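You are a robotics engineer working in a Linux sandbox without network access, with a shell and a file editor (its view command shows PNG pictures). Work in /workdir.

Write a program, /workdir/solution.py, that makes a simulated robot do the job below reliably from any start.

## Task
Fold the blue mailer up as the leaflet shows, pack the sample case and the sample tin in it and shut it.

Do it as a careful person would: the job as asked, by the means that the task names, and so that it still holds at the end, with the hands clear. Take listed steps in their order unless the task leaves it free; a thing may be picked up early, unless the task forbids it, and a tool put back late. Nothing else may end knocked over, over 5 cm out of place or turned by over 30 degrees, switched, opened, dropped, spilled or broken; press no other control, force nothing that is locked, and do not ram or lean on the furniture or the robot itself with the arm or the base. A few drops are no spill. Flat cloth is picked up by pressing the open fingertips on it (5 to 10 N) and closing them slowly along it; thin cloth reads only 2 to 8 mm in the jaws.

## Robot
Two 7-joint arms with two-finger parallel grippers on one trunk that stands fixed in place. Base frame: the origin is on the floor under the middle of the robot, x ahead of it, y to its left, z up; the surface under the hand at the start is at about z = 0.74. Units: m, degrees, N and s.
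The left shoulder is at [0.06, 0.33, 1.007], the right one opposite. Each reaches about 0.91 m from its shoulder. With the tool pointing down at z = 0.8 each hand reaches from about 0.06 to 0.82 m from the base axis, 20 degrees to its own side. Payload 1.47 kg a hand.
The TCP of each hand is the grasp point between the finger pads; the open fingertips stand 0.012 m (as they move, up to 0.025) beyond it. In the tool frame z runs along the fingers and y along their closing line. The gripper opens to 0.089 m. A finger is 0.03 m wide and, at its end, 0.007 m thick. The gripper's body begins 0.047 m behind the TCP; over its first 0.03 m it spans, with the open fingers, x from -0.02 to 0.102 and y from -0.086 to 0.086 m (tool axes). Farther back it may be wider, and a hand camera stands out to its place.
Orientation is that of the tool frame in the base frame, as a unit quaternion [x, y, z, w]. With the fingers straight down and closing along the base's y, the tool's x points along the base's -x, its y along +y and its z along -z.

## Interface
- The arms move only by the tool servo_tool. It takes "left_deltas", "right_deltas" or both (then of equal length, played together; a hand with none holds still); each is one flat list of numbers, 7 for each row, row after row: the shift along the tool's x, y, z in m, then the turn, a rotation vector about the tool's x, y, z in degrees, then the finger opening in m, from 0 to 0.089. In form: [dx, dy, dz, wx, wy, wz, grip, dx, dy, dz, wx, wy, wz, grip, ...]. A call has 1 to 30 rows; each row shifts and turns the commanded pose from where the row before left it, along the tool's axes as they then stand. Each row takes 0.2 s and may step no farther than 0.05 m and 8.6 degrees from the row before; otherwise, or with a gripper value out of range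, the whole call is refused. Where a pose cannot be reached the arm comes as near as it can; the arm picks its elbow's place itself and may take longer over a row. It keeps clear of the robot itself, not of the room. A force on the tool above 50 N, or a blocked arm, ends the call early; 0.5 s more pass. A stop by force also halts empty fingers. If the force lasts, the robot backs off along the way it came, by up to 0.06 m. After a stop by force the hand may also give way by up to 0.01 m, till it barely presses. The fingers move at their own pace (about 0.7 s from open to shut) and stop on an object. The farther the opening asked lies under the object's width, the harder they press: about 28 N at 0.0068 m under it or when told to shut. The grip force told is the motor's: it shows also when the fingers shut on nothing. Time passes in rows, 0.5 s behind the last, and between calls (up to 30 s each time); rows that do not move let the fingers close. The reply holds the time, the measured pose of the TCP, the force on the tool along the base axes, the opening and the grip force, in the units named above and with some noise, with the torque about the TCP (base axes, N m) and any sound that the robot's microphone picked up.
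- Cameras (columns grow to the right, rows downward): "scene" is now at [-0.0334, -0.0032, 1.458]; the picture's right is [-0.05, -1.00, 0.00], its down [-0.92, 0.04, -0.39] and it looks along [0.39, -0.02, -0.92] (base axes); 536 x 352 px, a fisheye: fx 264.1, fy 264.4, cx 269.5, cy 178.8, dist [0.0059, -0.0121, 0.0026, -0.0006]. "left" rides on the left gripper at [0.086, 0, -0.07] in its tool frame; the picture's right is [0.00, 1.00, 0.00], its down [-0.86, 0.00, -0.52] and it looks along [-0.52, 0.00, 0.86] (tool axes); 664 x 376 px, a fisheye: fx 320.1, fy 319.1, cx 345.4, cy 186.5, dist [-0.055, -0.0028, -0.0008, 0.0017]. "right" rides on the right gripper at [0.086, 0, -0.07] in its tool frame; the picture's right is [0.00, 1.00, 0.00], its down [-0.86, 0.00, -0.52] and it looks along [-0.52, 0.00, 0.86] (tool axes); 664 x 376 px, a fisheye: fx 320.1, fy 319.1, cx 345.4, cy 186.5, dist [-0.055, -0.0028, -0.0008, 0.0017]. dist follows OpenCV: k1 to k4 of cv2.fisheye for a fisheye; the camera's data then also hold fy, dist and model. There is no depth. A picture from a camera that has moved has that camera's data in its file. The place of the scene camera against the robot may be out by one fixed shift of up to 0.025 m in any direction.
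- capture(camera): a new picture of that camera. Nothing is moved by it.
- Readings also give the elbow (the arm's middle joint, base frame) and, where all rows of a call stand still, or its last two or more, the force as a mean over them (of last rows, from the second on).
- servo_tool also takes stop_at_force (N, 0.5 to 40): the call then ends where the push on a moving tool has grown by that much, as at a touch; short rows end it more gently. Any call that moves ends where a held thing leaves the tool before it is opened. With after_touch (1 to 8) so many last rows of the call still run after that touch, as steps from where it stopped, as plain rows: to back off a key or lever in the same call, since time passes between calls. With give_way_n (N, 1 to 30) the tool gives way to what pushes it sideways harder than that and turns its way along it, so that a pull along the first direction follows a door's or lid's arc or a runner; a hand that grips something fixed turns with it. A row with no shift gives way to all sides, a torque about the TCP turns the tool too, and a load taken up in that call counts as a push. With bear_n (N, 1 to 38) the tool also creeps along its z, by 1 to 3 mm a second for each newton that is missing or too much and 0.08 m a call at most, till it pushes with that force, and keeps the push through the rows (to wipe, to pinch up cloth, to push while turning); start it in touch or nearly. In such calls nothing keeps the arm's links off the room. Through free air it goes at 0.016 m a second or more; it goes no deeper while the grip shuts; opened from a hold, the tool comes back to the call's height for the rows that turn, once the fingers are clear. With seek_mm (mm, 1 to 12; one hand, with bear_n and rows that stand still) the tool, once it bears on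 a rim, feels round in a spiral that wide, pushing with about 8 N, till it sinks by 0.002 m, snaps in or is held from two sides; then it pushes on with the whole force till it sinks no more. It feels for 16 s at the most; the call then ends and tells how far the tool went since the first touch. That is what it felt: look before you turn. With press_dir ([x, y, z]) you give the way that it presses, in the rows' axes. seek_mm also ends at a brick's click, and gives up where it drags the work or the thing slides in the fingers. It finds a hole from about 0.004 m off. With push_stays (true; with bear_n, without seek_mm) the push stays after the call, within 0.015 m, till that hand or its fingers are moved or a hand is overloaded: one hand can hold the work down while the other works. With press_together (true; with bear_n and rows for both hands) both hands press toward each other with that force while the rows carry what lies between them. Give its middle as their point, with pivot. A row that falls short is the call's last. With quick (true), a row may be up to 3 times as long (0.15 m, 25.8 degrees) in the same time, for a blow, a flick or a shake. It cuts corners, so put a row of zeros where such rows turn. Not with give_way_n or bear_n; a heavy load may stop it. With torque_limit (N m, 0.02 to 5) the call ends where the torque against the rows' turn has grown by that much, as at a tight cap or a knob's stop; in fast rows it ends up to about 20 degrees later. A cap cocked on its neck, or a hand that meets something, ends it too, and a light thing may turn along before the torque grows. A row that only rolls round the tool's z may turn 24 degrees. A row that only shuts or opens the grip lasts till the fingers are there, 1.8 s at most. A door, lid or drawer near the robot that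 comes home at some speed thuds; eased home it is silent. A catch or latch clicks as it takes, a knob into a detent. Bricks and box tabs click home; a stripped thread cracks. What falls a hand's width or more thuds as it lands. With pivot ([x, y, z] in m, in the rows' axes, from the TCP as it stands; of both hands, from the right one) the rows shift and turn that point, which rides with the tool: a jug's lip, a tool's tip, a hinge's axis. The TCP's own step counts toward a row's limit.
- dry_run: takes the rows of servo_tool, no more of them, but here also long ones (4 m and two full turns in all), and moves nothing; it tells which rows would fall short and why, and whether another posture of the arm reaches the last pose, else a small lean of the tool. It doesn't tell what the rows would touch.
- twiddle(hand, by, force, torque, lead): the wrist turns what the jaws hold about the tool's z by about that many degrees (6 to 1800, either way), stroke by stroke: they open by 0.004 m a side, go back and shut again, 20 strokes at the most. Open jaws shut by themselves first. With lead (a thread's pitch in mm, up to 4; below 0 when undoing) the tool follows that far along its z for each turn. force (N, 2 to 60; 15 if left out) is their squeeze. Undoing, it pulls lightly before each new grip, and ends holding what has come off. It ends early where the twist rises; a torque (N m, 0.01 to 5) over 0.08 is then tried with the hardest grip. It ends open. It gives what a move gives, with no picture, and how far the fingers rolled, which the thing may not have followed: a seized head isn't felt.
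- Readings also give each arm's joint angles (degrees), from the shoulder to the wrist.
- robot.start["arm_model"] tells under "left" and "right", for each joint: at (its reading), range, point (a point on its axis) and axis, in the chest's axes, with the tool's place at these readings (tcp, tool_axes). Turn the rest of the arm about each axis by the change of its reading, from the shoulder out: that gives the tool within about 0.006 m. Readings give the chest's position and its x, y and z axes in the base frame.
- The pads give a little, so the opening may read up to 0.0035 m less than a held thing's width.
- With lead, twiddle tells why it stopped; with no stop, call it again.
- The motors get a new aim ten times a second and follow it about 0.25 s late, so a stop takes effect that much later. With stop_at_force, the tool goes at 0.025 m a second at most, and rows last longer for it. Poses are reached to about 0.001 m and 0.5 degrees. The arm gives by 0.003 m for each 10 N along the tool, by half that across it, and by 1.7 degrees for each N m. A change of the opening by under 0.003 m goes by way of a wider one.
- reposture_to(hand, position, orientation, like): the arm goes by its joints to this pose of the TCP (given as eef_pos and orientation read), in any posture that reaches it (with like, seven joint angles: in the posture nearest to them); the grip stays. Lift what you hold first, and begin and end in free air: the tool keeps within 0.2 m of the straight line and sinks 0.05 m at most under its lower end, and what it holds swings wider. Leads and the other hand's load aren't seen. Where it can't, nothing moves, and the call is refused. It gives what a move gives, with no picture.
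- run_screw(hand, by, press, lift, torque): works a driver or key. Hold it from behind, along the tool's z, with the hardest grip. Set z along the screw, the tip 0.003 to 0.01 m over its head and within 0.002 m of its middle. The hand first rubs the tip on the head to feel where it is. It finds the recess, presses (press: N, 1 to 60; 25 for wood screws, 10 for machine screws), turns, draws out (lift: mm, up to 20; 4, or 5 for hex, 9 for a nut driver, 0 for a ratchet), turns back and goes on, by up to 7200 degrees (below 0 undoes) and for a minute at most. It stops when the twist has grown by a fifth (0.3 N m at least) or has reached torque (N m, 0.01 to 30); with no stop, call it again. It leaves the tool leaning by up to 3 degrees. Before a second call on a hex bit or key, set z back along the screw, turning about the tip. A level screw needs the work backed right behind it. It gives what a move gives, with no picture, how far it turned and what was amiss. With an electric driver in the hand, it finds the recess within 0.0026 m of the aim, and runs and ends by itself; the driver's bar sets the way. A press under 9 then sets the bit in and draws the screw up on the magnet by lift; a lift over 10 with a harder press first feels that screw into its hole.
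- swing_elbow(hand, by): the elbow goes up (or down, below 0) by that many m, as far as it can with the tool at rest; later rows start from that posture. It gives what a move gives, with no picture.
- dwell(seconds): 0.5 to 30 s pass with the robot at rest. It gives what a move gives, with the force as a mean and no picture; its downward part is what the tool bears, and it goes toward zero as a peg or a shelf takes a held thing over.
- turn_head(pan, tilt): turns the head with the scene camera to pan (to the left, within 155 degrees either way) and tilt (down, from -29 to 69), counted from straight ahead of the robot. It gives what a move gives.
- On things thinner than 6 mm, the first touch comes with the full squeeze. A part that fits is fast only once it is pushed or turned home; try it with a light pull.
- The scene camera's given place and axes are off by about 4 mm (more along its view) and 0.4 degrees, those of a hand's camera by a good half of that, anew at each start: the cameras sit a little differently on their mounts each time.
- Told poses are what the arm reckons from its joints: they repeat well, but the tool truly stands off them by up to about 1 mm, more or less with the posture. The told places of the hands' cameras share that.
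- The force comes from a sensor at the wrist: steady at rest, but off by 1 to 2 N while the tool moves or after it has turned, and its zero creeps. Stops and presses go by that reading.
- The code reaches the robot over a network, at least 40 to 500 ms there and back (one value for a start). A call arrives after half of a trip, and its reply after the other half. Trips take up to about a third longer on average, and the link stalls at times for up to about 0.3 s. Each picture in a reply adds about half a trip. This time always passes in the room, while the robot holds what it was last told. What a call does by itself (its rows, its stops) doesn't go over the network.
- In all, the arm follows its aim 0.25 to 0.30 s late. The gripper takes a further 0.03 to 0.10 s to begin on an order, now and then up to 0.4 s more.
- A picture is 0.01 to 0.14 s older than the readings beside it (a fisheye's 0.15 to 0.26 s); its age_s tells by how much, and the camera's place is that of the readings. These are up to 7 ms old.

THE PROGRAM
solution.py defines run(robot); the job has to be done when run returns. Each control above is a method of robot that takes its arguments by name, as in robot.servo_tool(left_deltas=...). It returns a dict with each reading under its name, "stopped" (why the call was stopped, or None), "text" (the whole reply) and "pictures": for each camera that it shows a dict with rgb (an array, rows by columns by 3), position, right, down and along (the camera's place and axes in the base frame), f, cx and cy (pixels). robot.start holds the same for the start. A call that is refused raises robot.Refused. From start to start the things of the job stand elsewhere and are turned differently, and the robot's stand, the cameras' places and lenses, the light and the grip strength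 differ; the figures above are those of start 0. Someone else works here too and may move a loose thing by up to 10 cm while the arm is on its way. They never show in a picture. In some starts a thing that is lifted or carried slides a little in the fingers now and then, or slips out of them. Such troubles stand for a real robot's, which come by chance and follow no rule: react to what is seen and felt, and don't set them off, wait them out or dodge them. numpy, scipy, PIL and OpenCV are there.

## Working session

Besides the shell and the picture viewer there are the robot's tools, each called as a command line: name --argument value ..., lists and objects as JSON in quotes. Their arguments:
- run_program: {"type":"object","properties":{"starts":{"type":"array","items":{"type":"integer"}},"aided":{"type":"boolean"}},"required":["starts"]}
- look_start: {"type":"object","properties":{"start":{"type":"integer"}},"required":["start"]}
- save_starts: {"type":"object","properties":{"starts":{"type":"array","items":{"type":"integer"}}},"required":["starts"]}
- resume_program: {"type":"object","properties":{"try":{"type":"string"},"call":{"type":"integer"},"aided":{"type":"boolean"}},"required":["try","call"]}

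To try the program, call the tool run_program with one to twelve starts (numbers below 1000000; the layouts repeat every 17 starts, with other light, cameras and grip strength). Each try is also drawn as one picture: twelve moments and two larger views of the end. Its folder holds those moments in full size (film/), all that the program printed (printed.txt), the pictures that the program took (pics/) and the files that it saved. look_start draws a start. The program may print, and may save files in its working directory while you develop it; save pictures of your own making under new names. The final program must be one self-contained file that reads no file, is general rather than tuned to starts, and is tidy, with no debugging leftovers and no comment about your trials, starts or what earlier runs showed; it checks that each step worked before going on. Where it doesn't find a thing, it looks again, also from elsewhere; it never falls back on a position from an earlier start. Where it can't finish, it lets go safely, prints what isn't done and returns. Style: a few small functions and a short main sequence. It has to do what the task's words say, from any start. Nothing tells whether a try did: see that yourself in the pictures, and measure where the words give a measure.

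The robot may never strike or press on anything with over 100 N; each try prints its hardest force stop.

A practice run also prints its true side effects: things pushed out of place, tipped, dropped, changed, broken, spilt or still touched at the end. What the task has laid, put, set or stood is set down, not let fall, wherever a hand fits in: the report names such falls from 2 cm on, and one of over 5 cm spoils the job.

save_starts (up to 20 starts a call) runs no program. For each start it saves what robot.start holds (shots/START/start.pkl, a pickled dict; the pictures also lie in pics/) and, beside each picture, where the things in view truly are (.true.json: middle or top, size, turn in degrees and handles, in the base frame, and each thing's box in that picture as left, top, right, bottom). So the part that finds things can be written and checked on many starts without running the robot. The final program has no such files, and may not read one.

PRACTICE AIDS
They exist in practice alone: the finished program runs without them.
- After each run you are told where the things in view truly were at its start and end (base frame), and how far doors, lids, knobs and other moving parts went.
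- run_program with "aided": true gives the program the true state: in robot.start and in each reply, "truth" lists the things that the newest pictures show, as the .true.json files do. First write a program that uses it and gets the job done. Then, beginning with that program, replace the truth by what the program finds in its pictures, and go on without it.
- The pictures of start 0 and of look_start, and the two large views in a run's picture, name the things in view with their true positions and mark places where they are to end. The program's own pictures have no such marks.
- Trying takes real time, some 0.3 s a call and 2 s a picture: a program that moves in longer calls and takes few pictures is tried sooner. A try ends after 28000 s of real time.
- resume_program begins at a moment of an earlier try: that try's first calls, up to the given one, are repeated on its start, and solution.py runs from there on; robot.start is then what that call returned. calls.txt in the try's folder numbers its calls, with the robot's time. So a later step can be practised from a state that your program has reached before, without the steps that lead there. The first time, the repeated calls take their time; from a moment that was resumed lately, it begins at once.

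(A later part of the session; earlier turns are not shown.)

```bash
cd /workdir && cat p/fold.py; cat build.sh rt.sh sm.sh st.sh
```

```text
# ---------------------------------------------------------------- folding

ROOM = (0, 0, 0)
LOOK = (np.array([260.0, -20, 220]), turn(V, 10) @ lean(-V, 28, V), 0)
SECOND_LOOK = (np.array([140.0, -40, 250]), lean(-V, 10, U), 0)


def middle_of(place):
    return place[:2] + 40 * toward(place[2] + 90)[:2]


def stand_back(arms, pose=LOOK):
    """Take both hands up and out to where they see the mailer, with the arms in an easy posture."""
    tip, axes, opening = pose
    u, v = middle_of(arms.place)
    tip = np.array([tip[0], np.clip(v + tip[1], 420, 700), tip[2]])
    with arms.frame((np.clip(u, -60, 60), 0, 0)):
        with suppress(OutOfReach):
            arms.go_each({h: [np.maximum(arms.pose(h)[0], [-np.inf, 0, 180]), (tip, axes, opening)] for h in HANDS})
        for hand in HANDS:
            arms.elbow_up(hand, tip, axes)


def pin_base(arms, hand, u, v=0, tilt=0, opening=0):
    """Hold the mailer down on the table by its base."""
    z = 6 + 15 * sind(tilt)
    arms.hover(hand, ([u, v, 180], lean(-V, tilt, -V), opening), [u, v, z + 15])
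    arms.go(hand, [u, v, z], step=8)
    arms.press(hand)


def pin_side(arms, hand, u, v, tilt):
    """Hold the mailer down by the top of a finished side wall."""
    arms.hover(hand, ([u + 30, v, 130], lean(U, tilt, U), 0), [u, v, 78])
    arms.go(hand, [u, v, 67], step=5)
    arms.press(hand, 20, tilt / 2)


def lift_wings(arms):
    """Lift the lid's wings off the table by their edges, so that a finger fits under them."""
    def edge(r, z):
        return pad_at([82.2 + r, 180, z], lean(U, 5, V), 60)
    arms.go_both(edge(60, 60), edge(60, 8))
    arms.go_both(edge(60, -2), edge(48, -2), step=3)
    arms.go_both(*[edge(53 * cosd(a) - 5, 53 * sind(a) - 1) for a in range(3, 43, 3)])
    arms.go_both(edge(63, 35), edge(63, 75), step=12)


def raise_back_wall(arms):
    def fork(a):
        axes = lean(U, 45 + a / 8, V)
        axes = turn(axes[:, 2], -0.75 * a) @ axes
        opening = WIDE - a / 4
        return [89, 54, 1.5] + turn(U, a) @ [0, 126, 3.5] - axes[:, 1] * opening / 2, axes, opening
    scoop = lean(U, 45, V)
    arms.go("right", pad_at([143, 180, 40], scoop, WIDE), pad_at([143, 180, 5], scoop, WIDE), step=20)
    arms.go("right", fork(0), step=5)
    arms.go("right", *[fork(a) for a in range(5, 106, 5)])
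    arms.wait(3)
    arms.go("right", *[fork(a) for a in range(95, 64, -10)], fork(65)[0] + [70, 0, 10])


def crease_back_wall(arms, over):
    def stick(a, gap=0):
        u, radius, side, tilt = (np.interp(a, [105, 138, 155], x) for x in ([76, 30, 30], [46, 42, 40], [25, 50, 50], [60, 32, 32]))
        return on_flap([u, 54, 1.5], V, UP, radius, a, lean(toward(side), tilt, V), gap)
    tip, axes, _ = stick(64, 8)
    arms.hover("right", (tip + 115 * U, axes, 0), tip)
    arms.go("right", *[stick(a) for a in np.linspace(70, over, 19)])
    arms.insist("right")
    arms.wait(10)
    arms.go("right", *[stick(a, 3) for a in range(140, 74, -8)], tip + 115 * U)


def crease_front_wall(arms, over):
    """Lift the front wall by its edge, which juts out over the table's, and press it over onto the base."""
    slant = np.interp(arms.place[1], [355, 420], [17, 24])
    def leaning(tilt):
        return lean(-V, tilt, toward(20))
    def stick(a):
        return on_flap([65, -54, 1.5], -V, UP, np.interp(a, [70, 115, 155], [47, 54, 48]), a, leaning(27))
    def edge(a, gap=-4):
        offset = lean(-V, slant, U) @ [0, 16.5 + gap, 24 - a / 8]
        return [65, -54, 1.5] + 62 * (UP * sind(a) - V * cosd(a)) + offset, leaning(slant), 0
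    aside = ([140, -25, 150], leaning(12), 0)
    arms.hover("right", aside, (edge(0, 12)[0] + 110 * UP, leaning(slant), 0), edge(0, 12))
    arms.go("right", *[edge(a) for a in range(0, 61, 4)], step=5)
    arms.go("right", *[stick(a) for a in np.linspace(70, over, 18)])
    arms.insist("right")
    arms.wait(8)
    arms.go("right", *[stick(a) for a in range(140, 74, -10)], [80, -90, 110], aside)


def fold_flap_in(arms, hand, hinge, radius, start, over, slack=0):
    """Fold a flap with an upright hinge inward: one finger sweeps it round while the other backs its panel."""
    inward, axes = -np.sign(hinge[1]) * V, lean(U, 68, -U)
    def clip(a):
        opening = 3.5 + radius * sind(a) if a > 90 else np.interp(a, [0, 90], [0, 3.5 + radius])
        opening += np.interp(a, [20, 60, 115, 140], [0, slack, slack, 0])
        pad = hinge + (radius * cosd(a) + 7 * sind(min(a, 90))) * U + (radius * sind(a) + np.interp(a, [0, 90], [-13, 2])) * inward
        return pad - inward * opening / 2, axes, opening
    tip = hinge + 25 * U - start * inward
    arms.go(hand, (tip + [80, 0, 60], axes, 0), tip + 60 * U, tip)
    for part in np.split(np.linspace(-20, over, 21), 3):
        arms.go(hand, *[clip(a) for a in part], step=7)
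    arms.wait(5)
    squaring = 3 * inward + 10 * UP
    way_out = [(tip + squaring, axes, opening) for tip, _, opening in map(clip, range(140, 79, -10))]
    arms.go(hand, clip(150), *way_out, clip(80)[0] + [60, 0, 20], step=15)


def lift_side(arms, hand):
    def edge(u, z, tilt=4, opening=70):
        return pad_at([u, 0, z], lean(U, tilt, V), opening)
    def scoop(a):
        return edge(93.2 + 110 * cosd(a), 110 * sind(a), 45, WIDE)
    arms.go(hand, edge(250, 70), edge(236, 8))
    arms.go(hand, edge(236, -2.5), edge(217, -2.5), step=3)
    arms.go(hand, *[edge(153 + 64 * cosd(a), 64 * sind(a) - 2) for a in range(3, 55, 3)])
    arms.go(hand, edge(240, 50), edge(245, 30, 45, WIDE), edge(235, 5, 45, WIDE), step=15)
    arms.go(hand, edge(205, 5, 45, WIDE), step=5)
    arms.go(hand, *[scoop(a) for a in range(5, 96, 5)])
    arms.wait(3)
    arms.go(hand, *[scoop(a) for a in range(85, 44, -10)], edge(230, 110, 45, WIDE))


def roll_side(arms, hand):
    """Roll a side wall over the ears and pinch it flat. Returns whether its two layers came together.

    The inner finger pushes close to the wall's top, so that both creases there bend, and with its pad, because an
    open finger curls up under a load on its end.
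    """
    def outer(u, z, tilt, opening):
        axes = turn(U, 20 * (1 - tilt / 70)) @ lean(U, tilt, V)
        return np.array([u, 0, z]) - axes[:, 1] * opening / 2, axes, opening
    arms.go(hand, outer(270, 100, 50, 55), outer(265, 28, 50, 55))
    arms.go(hand, outer(190, 28, 50, 55), step=12)
    way = ((125, 40, 50, 55), (101, 55, 52, 32), (97, 33, 55, 42), (96.5, 33, 45, 35), (96.5, 39, 22, 26),
           (96, 36, 0, 26), (96, 19, 0, 26))
    arms.go(hand, *[outer(*w) for w in way], step=6)
    for middle in (91, 93, 95):
        if 12 < arms.opening(hand) < 32:
            arms.go(hand, *[outer(middle + min(5, g / 2), 22 - g / 8, 0, g) for g in (22, 22, 16, 12, 8, 4, 0)])
            arms.wait(3)
    flat = arms.opening(hand) <= 12
    arms.go(hand, outer(108, 22, 0, 50), outer(108, 90, 0, 50), step=20)
    return flat


def seat_tabs(arms, hand, v):
    """Press on the top of a rolled wall, so that its tabs snap into the slots."""
    arms.hover(hand, ([88, v, 92], lean(-V, 20, V), 0), step=20)
    arms.go(hand, [88, v, 74], step=5)
    arms.press(hand, 28)
    arms.wait(3)
    arms.go(hand, [88, v, 100])


LID_HINGE = np.array([0, 54, 64.6])


def stand_lid_up(arms, hand, lid):
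    def behind(a):
        return on_flap(LID_HINGE + 62 * U, UP, -V, 108, a, lean(U, 68, -U))
    tip, axes, _ = behind(lid - 14)
    arms.go(hand, (tip + [130, 0, 50], axes, 0), tip)
    arms.go(hand, *[behind(a) for a in np.linspace(lid - 7, 3, 7)], behind(-6), [190, 110, 200])


def crease_tuck(arms, hand):
    def grip(back, ahead, opening=6, depth=5):
        axes = lean(-V, ahead, -U)
        return LID_HINGE + 104.6 * (UP * cosd(back) + V * sind(back)) - depth * axes[:, 2], axes, opening
    arms.go(hand, ([170, 60, 270], upright(-U), WIDE), grip(8, 0, WIDE, 85), grip(8, 0, WIDE))
    arms.go(hand, grip(8, 0))
    arms.go(hand, *[grip(8 + 62 * part, 48 * part) for part in np.linspace(0, 1, 20)])
    arms.wait(3)
    arms.go(hand, *[grip(70 - 30 * part, 48 - 28 * part) for part in np.linspace(0, 1, 8)])
    arms.go(hand, grip(40, 20, 40), grip(40, 20, 40, 80))


def lower_lid(arms, hand):
    """Push the lid forward till its wings are inside and it stays half shut."""
    def behind(a, gap=0):
        return on_flap(LID_HINGE, UP, -V, 78, a, lean(U, 20, U), gap)
    arms.go(hand, ([200, 120, 230], lean(U, 20, U), 0), [170, 160, 150], [50, 160, 135])
    arms.go(hand, behind(8), *[behind(a) for a in range(12, 69, 4)], step=8)
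    arms.wait(4)
    arms.go(hand, behind(50), behind(30), behind(30, 40), step=12)


def tuck_lid_in(arms, hand, lid):
    """Clasp the lid and its flap, steer the flap in behind the front wall, and push on with the rear finger."""
    def clasp(lid, tuck, down_flap, opening, gap=0):
        point = LID_HINGE + turn(U, lid) @ ([0, 0, 104.6] + turn(U, tuck) @ [0, 1.5 + gap, down_flap])
        return pad_at(point, lean(-V, 10, U), opening)
    def push(lid, tilt):
        axes = lean(V, tilt, U)
        return LID_HINGE + turn(U, lid) @ [0, 3, 48] + 40 * axes[:, 1], axes, 80
    arms.go(hand, clasp(lid, 60, 32, 55, 60), clasp(lid, 60, 32, 55, 8), step=30)
    way = (44, 82, 32, 49), (49, 106, 32, 46), (53, 124, 32, 42), (60, 124, 30, 44), (76, 106, 16, 42)
    arms.go(hand, *[clasp(*w) for w in way], push(76, -7), push(79, 5), push(85, 12), push(95, 12), step=3)
    arms.wait(12)
    arms.go(hand, arms.pose(hand)[0] + 24 * UP, step=3)


def press_lid_home(arms, hand):
    """Returns whether the lid's front edge went down level with the walls."""
    arms.hover(hand, ([0, -35, 160], lean(U, 10, U), 0), [0, -35, 110])
    arms.go(hand, [0, -35, 67], step=4)
    arms.press(hand, 12, depth=12)
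    arms.wait(10)
    level = arms.tip(hand)[2] < 68
    arms.go(hand, [0, -35, 85], step=3)
    return level


# ---------------------------------------------------------------- carrying the blank

# Pairs of places on the blank's outline for the two hands: u, v and the way out.
GRIPS = [((154.5, 60.5, 37), (-154.5, -60.5, -143)), ((154.5, -60.5, -37), (-154.5, 60.5, 143)),
         ((94, 222, 45), (-154.5, -60.5, -135)), ((-94, 222, 135), (154.5, -60.5, -45)),
         ((35, 284.5, 90), (35, -123.5, -90)), ((150.5, 179, 0), (-150.5, 179, 180))]
END_GRIP = ((239, 0, 0), (-239, 0, 180))


def grip_suits(grip, place, eyes, skew):
    """Whether both fingers are on the table, in reach and about side by side."""
    left, right = sorted(tuple(place[:2] + turn(UP, place[2])[:2, :2] @ end[:2]) for end in grip)
    return abs(heading(np.subtract(right, left))) < skew and all(
        v > eyes.table_edge + 20 and np.hypot(sign * u - SHOULDER[0], v - SHOULDER[1]) < 700
        for sign, (u, v) in ((-1, left), (1, right)))


def plan_slide(start, goal, eyes):
    """The grip and the place that bring the blank's turn nearest to the goal's in one go."""
    for skew in (32, 50):
        for part in np.linspace(1, 0.05, 39):
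            end = np.array([*goal[:2], start[2] + part * wrap(goal[2] - start[2])])
            if part < 1:
                end[:2] = [0, min(eyes.table_edge + 175, eyes.leaflet - 265)] - 52 * toward(end[2] + 90)[:2]
            for grip in GRIPS:
                if all(grip_suits(grip, place, eyes, skew) for place in np.linspace(start, end, 7)):
                    return grip, end
    raise Failed("the blank lies where the hands can't take it")


def slide(arms, eyes, grip, goal):
    """Take the blank between the shut fingers of both hands and slide it over the table."""
    start = arms.place
    change = np.r_[goal[:2] - start[:2], wrap(goal[2] - start[2])]
    ends = dict(zip(HANDS, sorted(grip, key=lambda end: toward(-start[2])[:2] @ end[:2])))

    def pose(hand, part, gap, z):
        u, v, outward = ends[hand]
        camera = np.sign(toward(start[2] + change[2] / 2) @ [-0.4 * SIGN[hand], 1, 0]) * toward(part * change[2])
        tip = turn(UP, part * change[2]) @ ([u, v, z] + gap * toward(outward))
        return own(hand, tip + turn(UP, -start[2]) @ [*part * change[:2], 0], upright(camera), 0)

    def move(*way, step=40):
        arms.go_each({h: [pose(h, *w) for w in way] for h in HANDS}, step)

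    move((0, 16, 100), (0, 16, 10))
    eyes.confirm()
    move(*[(0, 16, z) for z in np.linspace(3, -1.5, 5)], (0, -3, -1.5), step=4)
    move(*[(part, -3, -1.5) for part in np.linspace(0, 1, 25)])
    move((1, 6, -1.5), (1, 6, 8), step=5)


# ---------------------------------------------------------------- handling the samples

def in_the_way(points, tip, axes, opening):
    """How many of these points the gripper would meet on its way down to a pose."""
    x, y, z = ((points - tip) @ axes).T
    parts = ((0, -18, 18, opening / 2 + 14), (40, -18, 18, opening / 2 + 30),
             (46 + tip_length(opening), -25, 25, 90), (72, -62, 115, 57))
    return sum(np.sum((-z > begins) & (back < x) & (x < front) & (abs(y) < side)) for begins, back, front, side in parts)


def item_grip(hand, name, place, card):
    """A pose for grasping an item that keeps clear of the card, and the item's width between the jaws.

    Far out the hand leans. There, and close to the mailer, it may have to take the case by its ends.
    """
    middle = np.array([SIGN[hand] * place[0], place[1], 4])
    away, along = heading(middle - SHOULDER), 90 + SIGN[hand] * (place[2] - 90)
    tilt = np.clip((np.linalg.norm((middle - SHOULDER)[:2]) - 660) / 3, 0, 45)
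    options = []
    for twist in range(0, 360, 90 if name == "case" else 30):
        camera, width = (along + twist, 70 if twist % 180 else 45) if name == "case" else (away + twist, 52)
        pose = middle + 13 * sind(tilt) * UP, lean(-toward(camera), tilt, toward(camera)), min(width + 28, WIDE)
        roll = abs(wrap(camera - away))
        if roll < 150:
            options.append((300 * in_the_way(card, *own(hand, *pose)) + roll + 150 * (width > 60 and not tilt), pose, width))
    return min(options, key=lambda option: option[0])[1:]


def pick_up(arms, eyes, name, place):
    """Grasp an item, looking again from just above it. Returns the hand that holds it."""
    hand, card = HANDS[int(place[0] > 0)], card_points(arms.place, eyes.angles.values())
    with arms.frame(ROOM):
        for over in (130, 45, 45):
            (tip, axes, opening), width = item_grip(hand, name, place, card)
            arms.go(hand, (tip + over * UP, axes, opening), tip + 32 * UP)
            seen = eyes.spot(name, eyes.capture(hand), place, 1, 320)
            if seen is None:
                raise Blocked(f"the sample {name} has moved")
            moved, place = np.linalg.norm((seen - place)[:2]), seen
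            if moved < 6:
                break
        tip[:2] = SIGN[hand] * place[0], place[1]
        arms.go(hand, tip + 20 * UP, tip, step=5, stop_at_force=10)
        if arms.tip(hand)[2] > tip[2] + 6:
            raise Blocked(f"a finger came down on the sample {name}")
        set_jaws(arms, hand, width - 10)
        if abs(arms.opening(hand) - width + 1) > 4:
            set_jaws(arms, hand, opening)
            raise Blocked(f"the sample {name} is not square in the jaws")
    return hand


def set_jaws(arms, hand, opening):
    arms.go(hand, *[(*arms.pose(hand)[:2], opening)] * 6)


def set_down(arms, hand):
    """Lower the held item till it stands, and let go."""
    if not arms.holds_item(hand):
        raise Blocked("the sample slipped out of the fingers")
    u, v, z = arms.pose(hand)[0]
    if not arms.go(hand, [u, v, min(20, z)], step=5, stop_at_force=6):
        arms.go(hand, [u, v, -2], step=2, stop_at_force=4)
    if arms.tip(hand)[2] > 45:
        raise Blocked("the sample came down on something")
    set_jaws(arms, hand, arms.pose(hand)[2] + 17)
    arms.go(hand, arms.pose(hand)[0] + 90 * UP, step=15)


def put_aside(arms, eyes, hand):
    """Set the held item down near the table's end. From over the mailer it leaves in front of the wing."""
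    u, _, z = arms.pose(hand)[0]
    if u < 200 and z > 30:
        arms.go(hand, [u, -15, 90], [200, -15, 90], step=12, carrying=True)
    with arms.frame(ROOM):
        tip = arms.pose(hand)[0]
        tip[2] = tip[2] + 16 if tip[2] < 30 else 90
        arms.go(hand, tip, [eyes.far_side[hand], np.clip(tip[1], eyes.table_edge + 120, 620), tip[2]], step=12, carrying=True)
        set_down(arms, hand)


def put_in_box(arms, eyes, hand, u, v, camera):
    """Carry the held item low to the mailer, over the side wall in front of the wing, and set it down inside."""
    (tip, _, opening), u = arms.pose(hand), SIGN[hand] * u
    arms.go(hand, tip + 16 * UP, ([230, -15, 20], upright(toward(camera - 20)), opening), step=15, carrying=True)
    eyes.confirm()
    over_box = ([u + 8, -15, 86], upright(toward(camera)), opening)
    arms.go(hand, [200, -15, 30], [165, -15, 86], over_box, [u, v, 80], [u, v, 48], step=22, carrying=True)
    set_down(arms, hand)
#!/bin/bash
# build.sh [final | RUNDIR STEP [extra python]]
cd /workdir
cat p/motion.py p/see.py p/fold.py p/job.py > solution.py
[ "$1" = final ] && exit 0
cat p/dev.py >> solution.py
if [ -n "$2" ]; then l=$(grep "^($2," runs/$1/state.txt); echo "resume($l)" >> solution.py; echo "resume $1 at call $(echo $l | cut -d, -f2)"; fi
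[ -n "$3" ] && echo "$3" >> solution.py
exit 0
#!/bin/bash
# only the attempts that had to be repeated: rt.sh NNN
for d in /workdir/runs/$1_*; do echo "== $(basename $d)"; grep -v "^  " $d/log.txt | grep -v -E "held thing left the tool; the commanded pose is now|stops so far" | sed -E 's/^STEP ([0-9]+) .* ([0-9]) #([0-9]+) t.*/@\1 #\3/; s/^LOOK #[0-9]+ //; s/ bad0.00[0-9]//; s/ [0-9]s / /' | tr '\n' ' ' | sed 's/ @/\n@/g' | awk '{if($1==k)print p; k=$1; p=$0} END{if(k!="@23")print p}' | cut -c1-${2:-170}; done
#!/bin/bash
# short summary of a run: sm.sh NNN [from step]
for d in /workdir/runs/$1_*; do echo "== $(basename $d)"; sed -n "/STEP ${2:-0} /,\$p" $d/log.txt | grep -v "^  " | grep -v "held thing" | sed -E 's/^STEP ([0-9]+) .* ([0-9]) #([0-9]+) t.*/@\1.\2/; s/^LOOK #[0-9]+ //; s/ bad0.00[0-9]//; s/ [0-9]s / /; s/ ERR .*//' | tr '\n' ' ' | sed 's/ @/\n@/g' | cut -c1-${3:-200} | tr '\n' ';'; echo; done
#!/bin/bash
# st.sh RUN STEP ATTEMPT : the log of one attempt
awk -v s=$2 -v a=$3 '/^STEP/{p=($2==s && $(NF-2)==a)} p' /workdir/runs/$1/log.txt | grep -v "| *$" | awk '{k=$1; if(k~/^press/ && pk~/^press/ && pl!~/=|click/){pl=$0} else {if(pl)print pl; pl=$0}; pk=k} END{print pl}' | sed -E 's/^  //; s/:[0-9]+ #/ #/; s/ t[0-9]+//' | cut -c1-${4:-150}
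```

```bash
cd /workdir && cp -r p p_056 && timeout 500 python3 mock.py 3 2>&1 | tail -5
```

```text
MOCK call 92 fold_ear:1018 fold_flap_in:685 short 0 hands 124 table 10 ('right', [24, 36, -28, 127, 89, 84, -160])
MOCK call 113 fold_ear:1018 fold_flap_in:683 short 0 hands 137 table 10 ('left', [19, 29, -21, 137, 87, 78, -164])
MOCK call 114 fold_ear:1018 fold_flap_in:685 short 0 hands 124 table 10 ('left', [17, 35, -21, 127, 86, 80, -160])
The mailer is folded, packed and shut.
mock ok 3 275 calls 907 s
```

run_program --starts '[28,38,39,40,41,43,44,46,47,48,49,50]' --aided true

```text
start 28: the program ran to its end; ended at 1242 s after 554 calls; force stops 0; side effects: none; picture: runs/056_start28/film.png
truly, at the start (base frame, m): blue mailer middle [0.451, -0.105, 0.741], turned -95.0 degrees; sample case middle [0.595, -0.343, 0.749], turned 97.0 degrees; blue mailer inside top [0.455, -0.105, 0.743], turned -95.0 degrees; sample tin middle [0.409, 0.274, 0.749], turned -132.0 degrees; blue mailer left inner wall middle [0.467, 0.088, 0.741], turned to 0.0 degrees (shut 90.0, open 0.0); blue mailer right inner wall middle [0.435, -0.299, 0.741], turned to 0.0 degrees (shut 90.0, open 0.0); blue mailer left wall top middle [0.464, 0.054, 0.741], turned to 0.0 degrees (shut 90.0, open 0.0); blue mailer right wall top middle [0.438, -0.264, 0.741], turned to 0.0 degrees (shut 90.0, open 0.0); blue mailer left outer wall middle [0.461, 0.019, 0.741], turned to -0.0 degrees (shut 90.0, open 0.0); blue mailer right outer wall middle [0.441, -0.23, 0.741], turned to -0.0 degrees (shut 90.0, open 0.0); blue mailer left front ear middle [0.377, 0.015, 0.741], turned to -0.0 degrees (shut 90.0, open 0.0); blue mailer right back ear middle [0.526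, -0.225, 0.741], turned to 0.0 degrees (shut 90.0, open 0.0); blue mailer right front ear middle [0.358, -0.212, 0.741], turned to -0.0 degrees (shut 90.0, open 0.0); blue mailer left back ear middle [0.544, 0.001, 0.741], turned to 0.0 degrees (shut 90.0, open 0.0); blue mailer right lid wing middle [0.611, -0.224, 0.741], turned to 0.0 degrees (shut 90.0, open 0.0); blue mailer left lid wing middle [0.629, -0.014, 0.741], turned to 0.0 degrees (shut 90.0, open 0.0)
truly, at the end (base frame, m): blue mailer right wall top middle [0.522, -0.096, 0.804], turned to 92.7 degrees (shut 90.0, open 0.0); blue mailer left wall top middle [0.52, 0.085, 0.804], turned to 92.7 degrees (shut 90.0, open 0.0); blue mailer right outer wall middle [0.522, -0.099, 0.773], turned to 89.6 degrees (shut 90.0, open 0.0); blue mailer left outer wall middle [0.52, 0.088, 0.773], turned to 89.6 degrees (shut 90.0, open 0.0); blue mailer right inner wall middle [0.522, -0.092, 0.773], turned to 86.6 degrees (shut 90.0, open 0.0); blue mailer right lid wing middle [0.523, -0.084, 0.779], turned to 98.7 degrees (shut 90.0, open 0.0); blue mailer left lid wing middle [0.521, 0.075, 0.779], turned to 95.2 degrees (shut 90.0, open 0.0); blue mailer left inner wall middle [0.52, 0.081, 0.773], turned to 86.6 degrees (shut 90.0, open 0.0); blue mailer lid middle [0.521, -0.005, 0.802], turned to 91.3 degrees (shut 90.0, open 0.0); blue mailer back wall middle [0.574, -0.005, 0.773], turned to 91.2 degrees (shut 90.0, open 0.0); blue mailer front wall middle [0.466, -0.006, 0.773], turned to 89.1 degrees (shut 90.0, open 0.0)
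truly, parts that move: blue mailer left inner wall turns from 90 (shut) to 0 (open) degrees: 0 at the start, 0 to 109 on the way, 86.6 at the end; blue mailer right inner wall turns from 90 (shut) to 0 (open) degrees: 0 at the start, 0 to 109.1 on the way, 86.6 at the end; blue mailer left wall top turns from 90 (shut) to 0 (open) degrees: 0 at the start, -0.6 to 98 on the way, 92.7 at the end; blue mailer right wall top turns from 90 (shut) to 0 (open) degrees: 0 at the start, -0.4 to 98.1 on the way, 92.7 at the end; blue mailer left outer wall turns from 90 (shut) to 0 (open) degrees: -0 at the start, -0.1 to 90.4 on the way, 89.6 at the end; blue mailer right outer wall turns from 90 (shut) to 0 (open) degrees: -0 at the start, -0.1 to 90.4 on the way, 89.6 at the end; blue mailer left front ear turns from 90 (shut) to 0 (open) degrees: -0 at the start, -58 to 156.3 on the way, 89.5 at the end; blue mailer right back ear turns from 90 (shut) to 0 (open) degrees: 0 at the start, -67.9 to 159.2 on the way, 89.5 at the end
The mailer is folded, packed and shut.

start 38: the program ran to its end; ended at 1342 s after 576 calls; force stops 1, the hardest at 50 N; side effects: none; picture: runs/056_start38/film.png
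truly, at the start (base frame, m): blue mailer middle [0.583, 0.009, 0.741], turned 175.0 degrees; sample case middle [0.527, -0.403, 0.749], turned -60.0 degrees; blue mailer inside top [0.582, 0.005, 0.743], turned 175.0 degrees; sample tin middle [0.579, 0.232, 0.749], turned 151.0 degrees; blue mailer right lid wing middle [0.463, -0.151, 0.741], turned to 0.0 degrees (shut 90.0, open 0.0); blue mailer lid middle [0.567, -0.16, 0.741], turned to -0.0 degrees (shut 90.0, open 0.0); blue mailer tuck flap middle [0.56, -0.24, 0.741], turned to -0.0 degrees (shut 90.0, open 0.0); blue mailer right back ear middle [0.462, -0.065, 0.741], turned to 0.0 degrees (shut 90.0, open 0.0); blue mailer back wall middle [0.575, -0.076, 0.741], turned to -0.0 degrees (shut 90.0, open 0.0); blue mailer right front ear middle [0.477, 0.103, 0.741], turned to -0.0 degrees (shut 90.0, open 0.0); blue mailer left lid wing middle [0.672, -0.169, 0.741], turned to 0.0 degrees (shut 90.0, open 0.0); blue mailer right outer wall middle [0.458, 0.02, 0.741], turned to -0.0 degrees (shut 90.0, open 0.0); blue mailer right wall top middle [0.423, 0.023, 0.741], turned to 0.0 degrees (shut 90.0, open 0.0); blue mailer right inner wall middle [0.389, 0.026, 0.741], turned to 0.0 degrees (shut 90.0, open 0.0); blue mailer left back ear middle [0.688, -0.085, 0.741], turned to 0.0 degrees (shut 90.0, open 0.0); blue mailer front wall middle [0.59, 0.094, 0.741], turned to 0.0 degrees (shut 90.0, open 0.0)
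truly, at the end (base frame, m): blue mailer left wall top middle [0.521, 0.087, 0.804], turned to 93.1 degrees (shut 90.0, open 0.0); blue mailer right wall top middle [0.521, -0.094, 0.804], turned to 92.6 degrees (shut 90.0, open 0.0); blue mailer left outer wall middle [0.521, 0.09, 0.773], turned to 89.6 degrees (shut 90.0, open 0.0); blue mailer right outer wall middle [0.521, -0.097, 0.773], turned to 89.6 degrees (shut 90.0, open 0.0); blue mailer left lid wing middle [0.522, 0.076, 0.779], turned to 95.2 degrees (shut 90.0, open 0.0); blue mailer left inner wall middle [0.521, 0.083, 0.773], turned to 86.3 degrees (shut 90.0, open 0.0); blue mailer right lid wing middle [0.522, -0.083, 0.779], turned to 95.6 degrees (shut 90.0, open 0.0); blue mailer right inner wall middle [0.521, -0.09, 0.773], turned to 86.7 degrees (shut 90.0, open 0.0); blue mailer lid middle [0.521, -0.004, 0.802], turned to 91.3 degrees (shut 90.0, open 0.0); blue mailer back wall middle [0.574, -0.004, 0.773], turned to 91.2 degrees (shut 90.0, open 0.0); blue mailer front wall middle [0.466, -0.004, 0.773], turned to 89.1 degrees (shut 90.0, open 0.0); leaflet middle [0.937, -0.2, 0.873], turned -106.0 degrees
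truly, parts that move: blue mailer right lid wing turns from 90 (shut) to 0 (open) degrees: 0 at the start, 0 to 171.1 on the way, 95.6 at the end; blue mailer lid turns from 90 (shut) to 0 (open) degrees: -0 at the start, -65.5 to 91.4 on the way, 91.3 at the end; blue mailer tuck flap turns from 90 (shut) to 0 (open) degrees: -0 at the start, -0 to 115.6 on the way, 88.2 at the end; blue mailer right back ear turns from 90 (shut) to 0 (open) degrees: 0 at the start, -65.6 to 155.2 on the way, 89.5 at the end; blue mailer back wall turns from 90 (shut) to 0 (open) degrees: -0 at the start, -0 to 157.2 on the way, 91.2 at the end; blue mailer right front ear turns from 90 (shut) to 0 (open) degrees: -0 at the start, -51.7 to 155.2 on the way, 89.5 at the end; blue mailer left lid wing turns from 90 (shut) to 0 (open) degrees: 0 at the start, 0 to 165.6 on the way, 95.2 at the end; blue mailer right outer wall turns from 90 (shut) to 0 (open) degrees: -0 at the start, -0.1 to 90.4 on the way, 89.6 at the end
The mailer is folded, packed and shut.

start 39: the program ran to its end; ended at 1362 s after 593 calls; force stops 0; side effects: none; picture: runs/056_start39/film.png
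truly, at the start (base frame, m): blue mailer middle [0.574, -0.057, 0.741], turned -73.0 degrees; sample case middle [0.767, -0.424, 0.749], turned -123.0 degrees; blue mailer inside top [0.578, -0.056, 0.743], turned -73.0 degrees; sample tin middle [0.767, 0.364, 0.749], turned -154.0 degrees
truly, at the end (base frame, m): blue mailer left wall top middle [0.533, 0.071, 0.804], turned to 92.6 degrees (shut 90.0, open 0.0); blue mailer right wall top middle [0.53, -0.11, 0.804], turned to 92.6 degrees (shut 90.0, open 0.0); blue mailer left outer wall middle [0.533, 0.074, 0.773], turned to 89.6 degrees (shut 90.0, open 0.0); blue mailer right outer wall middle [0.53, -0.113, 0.773], turned to 89.6 degrees (shut 90.0, open 0.0); blue mailer left lid wing middle [0.534, 0.062, 0.779], turned to 91.4 degrees (shut 90.0, open 0.0); blue mailer left inner wall middle [0.533, 0.067, 0.773], turned to 86.7 degrees (shut 90.0, open 0.0); blue mailer right inner wall middle [0.53, -0.106, 0.773], turned to 86.7 degrees (shut 90.0, open 0.0); blue mailer right lid wing middle [0.532, -0.099, 0.779], turned to 97.5 degrees (shut 90.0, open 0.0); blue mailer lid middle [0.532, -0.02, 0.802], turned to 91.3 degrees (shut 90.0, open 0.0); blue mailer back wall middle [0.585, -0.02, 0.773], turned to 91.2 degrees (shut 90.0, open 0.0); blue mailer front wall middle [0.477, -0.019, 0.773], turned to 89.1 degrees (shut 90.0, open 0.0)
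truly, parts that move: blue mailer right front ear turns from 90 (shut) to 0 (open) degrees: -0 at the start, -63.9 to 155.9 on the way, 89.5 at the end; blue mailer right inner wall turns from 90 (shut) to 0 (open) degrees: 0 at the start, 0 to 109.3 on the way, 86.7 at the end; blue mailer right wall top turns from 90 (shut) to 0 (open) degrees: 0 at the start, 0 to 98 on the way, 92.6 at the end; blue mailer right outer wall turns from 90 (shut) to 0 (open) degrees: -0 at the start, -0.1 to 90.4 on the way, 89.6 at the end; blue mailer left inner wall turns from 90 (shut) to 0 (open) degrees: 0 at the start, 0 to 110.3 on the way, 86.7 at the end; blue mailer left wall top turns from 90 (shut) to 0 (open) degrees: 0 at the start, -0.3 to 98.5 on the way, 92.6 at the end; blue mailer front wall turns from 90 (shut) to 0 (open) degrees: -0 at the start, -0 to 156.6 on the way, 89.1 at the end; blue mailer left back ear turns from 90 (shut) to 0 (open) degrees: 0 at the start, -68.2 to 164.8 on the way, 89.7 at the end
The mailer is folded, packed and shut.

start 40: the program ran to its end; ended at 1288 s after 554 calls; force stops 0; side effects: none; picture: runs/056_start40/film.png
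truly, at the start (base frame, m): blue mailer middle [0.512, 0.005, 0.741], turned -111.0 degrees; sample case middle [0.571, -0.284, 0.749], turned 11.0 degrees; blue mailer inside top [0.515, 0.003, 0.743], turned -111.0 degrees; sample tin middle [0.604, 0.335, 0.749], turned 149.0 degrees; blue mailer right wall top middle [0.453, -0.144, 0.741], turned to 0.0 degrees (shut 90.0, open 0.0); blue mailer right inner wall middle [0.44, -0.176, 0.741], turned to 0.0 degrees (shut 90.0, open 0.0); blue mailer right outer wall middle [0.466, -0.111, 0.741], turned to -0.0 degrees (shut 90.0, open 0.0); blue mailer right front ear middle [0.392, -0.07, 0.741], turned to -0.0 degrees (shut 90.0, open 0.0); blue mailer right back ear middle [0.548, -0.132, 0.741], turned to 0.0 degrees (shut 90.0, open 0.0); blue mailer left front ear middle [0.475, 0.142, 0.741], turned to -0.0 degrees (shut 90.0, open 0.0); blue mailer left inner wall middle [0.583, 0.186, 0.741], turned to 0.0 degrees (shut 90.0, open 0.0); blue mailer left wall top middle [0.57, 0.154, 0.741], turned to 0.0 degrees (shut 90.0, open 0.0); blue mailer left outer wall middle [0.557, 0.121, 0.741], turned to -0.0 degrees (shut 90.0, open 0.0); blue mailer front wall middle [0.432, 0.036, 0.741], turned to 0.0 degrees (shut 90.0, open 0.0); blue mailer right lid wing middle [0.631, -0.155, 0.741], turned to 0.0 degrees (shut 90.0, open 0.0); blue mailer back wall middle [0.591, -0.026, 0.741], turned to -0.0 degrees (shut 90.0, open 0.0)
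truly, at the end (base frame, m): blue mailer left wall top middle [0.515, 0.083, 0.804], turned to 92.7 degrees (shut 90.0, open 0.0); blue mailer right wall top middle [0.511, -0.097, 0.804], turned to 92.9 degrees (shut 90.0, open 0.0); blue mailer left outer wall middle [0.515, 0.086, 0.773], turned to 89.6 degrees (shut 90.0, open 0.0); blue mailer right outer wall middle [0.511, -0.101, 0.773], turned to 89.6 degrees (shut 90.0, open 0.0); blue mailer left lid wing middle [0.516, 0.075, 0.779], turned to 89.5 degrees (shut 90.0, open 0.0); blue mailer left inner wall middle [0.515, 0.079, 0.773], turned to 86.7 degrees (shut 90.0, open 0.0); blue mailer right inner wall middle [0.511, -0.094, 0.773], turned to 86.4 degrees (shut 90.0, open 0.0); blue mailer right lid wing middle [0.513, -0.086, 0.779], turned to 99.2 degrees (shut 90.0, open 0.0); blue mailer lid middle [0.513, -0.007, 0.802], turned to 91.3 degrees (shut 90.0, open 0.0); blue mailer back wall middle [0.566, -0.008, 0.773], turned to 91.2 degrees (shut 90.0, open 0.0); blue mailer front wall middle [0.459, -0.006, 0.773], turned to 89.1 degrees (shut 90.0, open 0.0)
truly, parts that move: blue mailer right wall top turns from 90 (shut) to 0 (open) degrees: 0 at the start, -0.5 to 98.4 on the way, 92.9 at the end; blue mailer right inner wall turns from 90 (shut) to 0 (open) degrees: 0 at the start, 0 to 108.9 on the way, 86.4 at the end; blue mailer right outer wall turns from 90 (shut) to 0 (open) degrees: -0 at the start, -0.1 to 90.4 on the way, 89.6 at the end; blue mailer right front ear turns from 90 (shut) to 0 (open) degrees: -0 at the start, -54.5 to 156.3 on the way, 89.5 at the end; blue mailer right back ear turns from 90 (shut) to 0 (open) degrees: 0 at the start, -62.4 to 155.6 on the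 way, 89.5 at the end; blue mailer left front ear turns from 90 (shut) to 0 (open) degrees: -0 at the start, -54.5 to 159.9 on the way, 89.5 at the end; blue mailer left inner wall turns from 90 (shut) to 0 (open) degrees: 0 at the start, 0 to 107.5 on the way, 86.7 at the end; blue mailer left wall top turns from 90 (shut) to 0 (open) degrees: 0 at the start, -0.5 to 98.1 on the way, 92.7 at the end
The mailer is folded, packed and shut.

start 41: the program ran to its end; ended at 1227 s after 567 calls; force stops 0; side effects: none; picture: runs/056_start41/film.png
truly, at the start (base frame, m): blue mailer middle [0.621, -0.09, 0.741], turned 164.0 degrees; sample case middle [0.721, -0.379, 0.749], turned 103.0 degrees; blue mailer inside top [0.62, -0.094, 0.743], turned 164.0 degrees; sample tin middle [0.681, 0.186, 0.749], turned 105.0 degrees
truly, at the end (base frame, m): blue mailer right wall top middle [0.52, -0.099, 0.804], turned to 93.1 degrees (shut 90.0, open 0.0); blue mailer left wall top middle [0.519, 0.081, 0.804], turned to 93.1 degrees (shut 90.0, open 0.0); blue mailer right outer wall middle [0.52, -0.103, 0.773], turned to 89.6 degrees (shut 90.0, open 0.0); blue mailer left outer wall middle [0.519, 0.085, 0.773], turned to 89.6 degrees (shut 90.0, open 0.0); blue mailer left lid wing middle [0.52, 0.071, 0.779], turned to 93.8 degrees (shut 90.0, open 0.0); blue mailer right inner wall middle [0.52, -0.095, 0.773], turned to 86.2 degrees (shut 90.0, open 0.0); blue mailer left inner wall middle [0.519, 0.077, 0.773], turned to 86.3 degrees (shut 90.0, open 0.0); blue mailer right lid wing middle [0.521, -0.087, 0.779], turned to 99.0 degrees (shut 90.0, open 0.0); blue mailer lid middle [0.52, -0.009, 0.802], turned to 91.3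 degrees (shut 90.0, open 0.0); blue mailer back wall middle [0.573, -0.009, 0.773], turned to 91.2 degrees (shut 90.0, open 0.0); blue mailer front wall middle [0.465, -0.009, 0.773], turned to 89.1 degrees (shut 90.0, open 0.0)
truly, parts that move: blue mailer tuck flap turns from 90 (shut) to 0 (open) degrees: -0 at the start, -0 to 115.5 on the way, 88.3 at the end; blue mailer right lid wing turns from 90 (shut) to 0 (open) degrees: 0 at the start, 0 to 168.9 on the way, 99 at the end; blue mailer lid turns from 90 (shut) to 0 (open) degrees: -0 at the start, -66 to 91.3 on the way, 91.3 at the end; blue mailer left lid wing turns from 90 (shut) to 0 (open) degrees: 0 at the start, 0 to 167.2 on the way, 93.8 at the end; blue mailer right back ear turns from 90 (shut) to 0 (open) degrees: 0 at the start, -66.9 to 157.5 on the way, 89.5 at the end; blue mailer back wall turns from 90 (shut) to 0 (open) degrees: -0 at the start, -0 to 157.5 on the way, 91.2 at the end; blue mailer left back ear turns from 90 (shut) to 0 (open) degrees: 0 at the start, -66.9 to 156.6 on the way, 89.5 at the end; blue mailer right outer wall turns from 90 (shut) to 0 (open) degrees: -0 at the start, -0 to 90.4 on the way, 89.6 at the end
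The mailer is folded, packed and shut.

start 43: the program ran to its end; ended at 1182 s after 595 calls; force stops 1, the hardest at 50 N; side effects: none; picture: runs/056_start43/film.png
truly, at the start (base frame, m): blue mailer middle [0.477, -0.093, 0.741], turned 29.0 degrees; sample case middle [0.497, -0.286, 0.749], turned -118.0 degrees; blue mailer inside top [0.475, -0.089, 0.743], turned 29.0 degrees; sample tin middle [0.492, 0.232, 0.749], turned 134.0 degrees; blue mailer right lid wing middle [0.488, 0.107, 0.741], turned to 0.0 degrees (shut 90.0, open 0.0); blue mailer right back ear middle [0.536, 0.036, 0.741], turned to 0.0 degrees (shut 90.0, open 0.0); blue mailer right inner wall middle [0.647, 0.0, 0.741], turned to 0.0 degrees (shut 90.0, open 0.0); blue mailer right wall top middle [0.617, -0.016, 0.741], turned to 0.0 degrees (shut 90.0, open 0.0); blue mailer right outer wall middle [0.586, -0.033, 0.741], turned to -0.0 degrees (shut 90.0, open 0.0); blue mailer left front ear middle [0.417, -0.221, 0.741], turned to -0.0 degrees (shut 90.0, open 0.0); blue mailer left wall top middle [0.336, -0.169, 0.741], turned to 0.0 degrees (shut 90.0, open 0.0); blue mailer left outer wall middle [0.367, -0.152, 0.741], turned to -0.0 degrees (shut 90.0, open 0.0); blue mailer left inner wall middle [0.306, -0.186, 0.741], turned to 0.0 degrees (shut 90.0, open 0.0); blue mailer lid middle [0.395, 0.056, 0.741], turned to -0.0 degrees (shut 90.0, open 0.0); blue mailer front wall middle [0.517, -0.167, 0.741], turned to 0.0 degrees (shut 90.0, open 0.0); blue mailer tuck flap middle [0.357, 0.127, 0.741], turned to -0.0 degrees (shut 90.0, open 0.0)
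truly, at the end (base frame, m): blue mailer left wall top middle [0.484, 0.081, 0.804], turned to 92.7 degrees (shut 90.0, open 0.0); blue mailer right wall top middle [0.479, -0.099, 0.804], turned to 92.8 degrees (shut 90.0, open 0.0); blue mailer left outer wall middle [0.484, 0.085, 0.773], turned to 89.6 degrees (shut 90.0, open 0.0); blue mailer left lid wing middle [0.485, 0.073, 0.779], turned to 89.3 degrees (shut 90.0, open 0.0); blue mailer right outer wall middle [0.479, -0.102, 0.773], turned to 89.6 degrees (shut 90.0, open 0.0); blue mailer left inner wall middle [0.484, 0.078, 0.773], turned to 86.6 degrees (shut 90.0, open 0.0); blue mailer right inner wall middle [0.479, -0.095, 0.773], turned to 86.5 degrees (shut 90.0, open 0.0); blue mailer right lid wing middle [0.48, -0.087, 0.779], turned to 98.3 degrees (shut 90.0, open 0.0); blue mailer lid middle [0.482, -0.009, 0.802], turned to 91.3 degrees (shut 90.0, open 0.0); blue mailer back wall middle [0.535, -0.01, 0.773], turned to 91.2 degrees (shut 90.0, open 0.0); blue mailer front wall middle [0.427, -0.007, 0.773], turned to 89.1 degrees (shut 90.0, open 0.0); leaflet middle [0.818, -0.109, 0.873], turned -93.0 degrees
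truly, parts that move: blue mailer right lid wing turns from 90 (shut) to 0 (open) degrees: 0 at the start, 0 to 167.4 on the way, 98.3 at the end; blue mailer right back ear turns from 90 (shut) to 0 (open) degrees: 0 at the start, -62.9 to 158.2 on the way, 89.5 at the end; blue mailer right inner wall turns from 90 (shut) to 0 (open) degrees: 0 at the start, 0 to 108.1 on the way, 86.5 at the end; blue mailer right wall top turns from 90 (shut) to 0 (open) degrees: 0 at the start, -0.5 to 98.2 on the way, 92.8 at the end; blue mailer right outer wall turns from 90 (shut) to 0 (open) degrees: -0 at the start, -0.1 to 90.4 on the way, 89.6 at the end; blue mailer left front ear turns from 90 (shut) to 0 (open) degrees: -0 at the start, -56.7 to 156.4 on the way, 89.5 at the end; blue mailer left wall top turns from 90 (shut) to 0 (open) degrees: 0 at the start, -0.1 to 98.1 on the way, 92.7 at the end; blue mailer left outer wall turns from 90 (shut) to 0 (open) degrees: -0 at the start, -0.1 to 90.4 on the way, 89.6 at the end
The mailer is folded, packed and shut.

start 44: the program ran to its end; ended at 1103 s after 553 calls; force stops 0; side effects: none; picture: runs/056_start44/film.png
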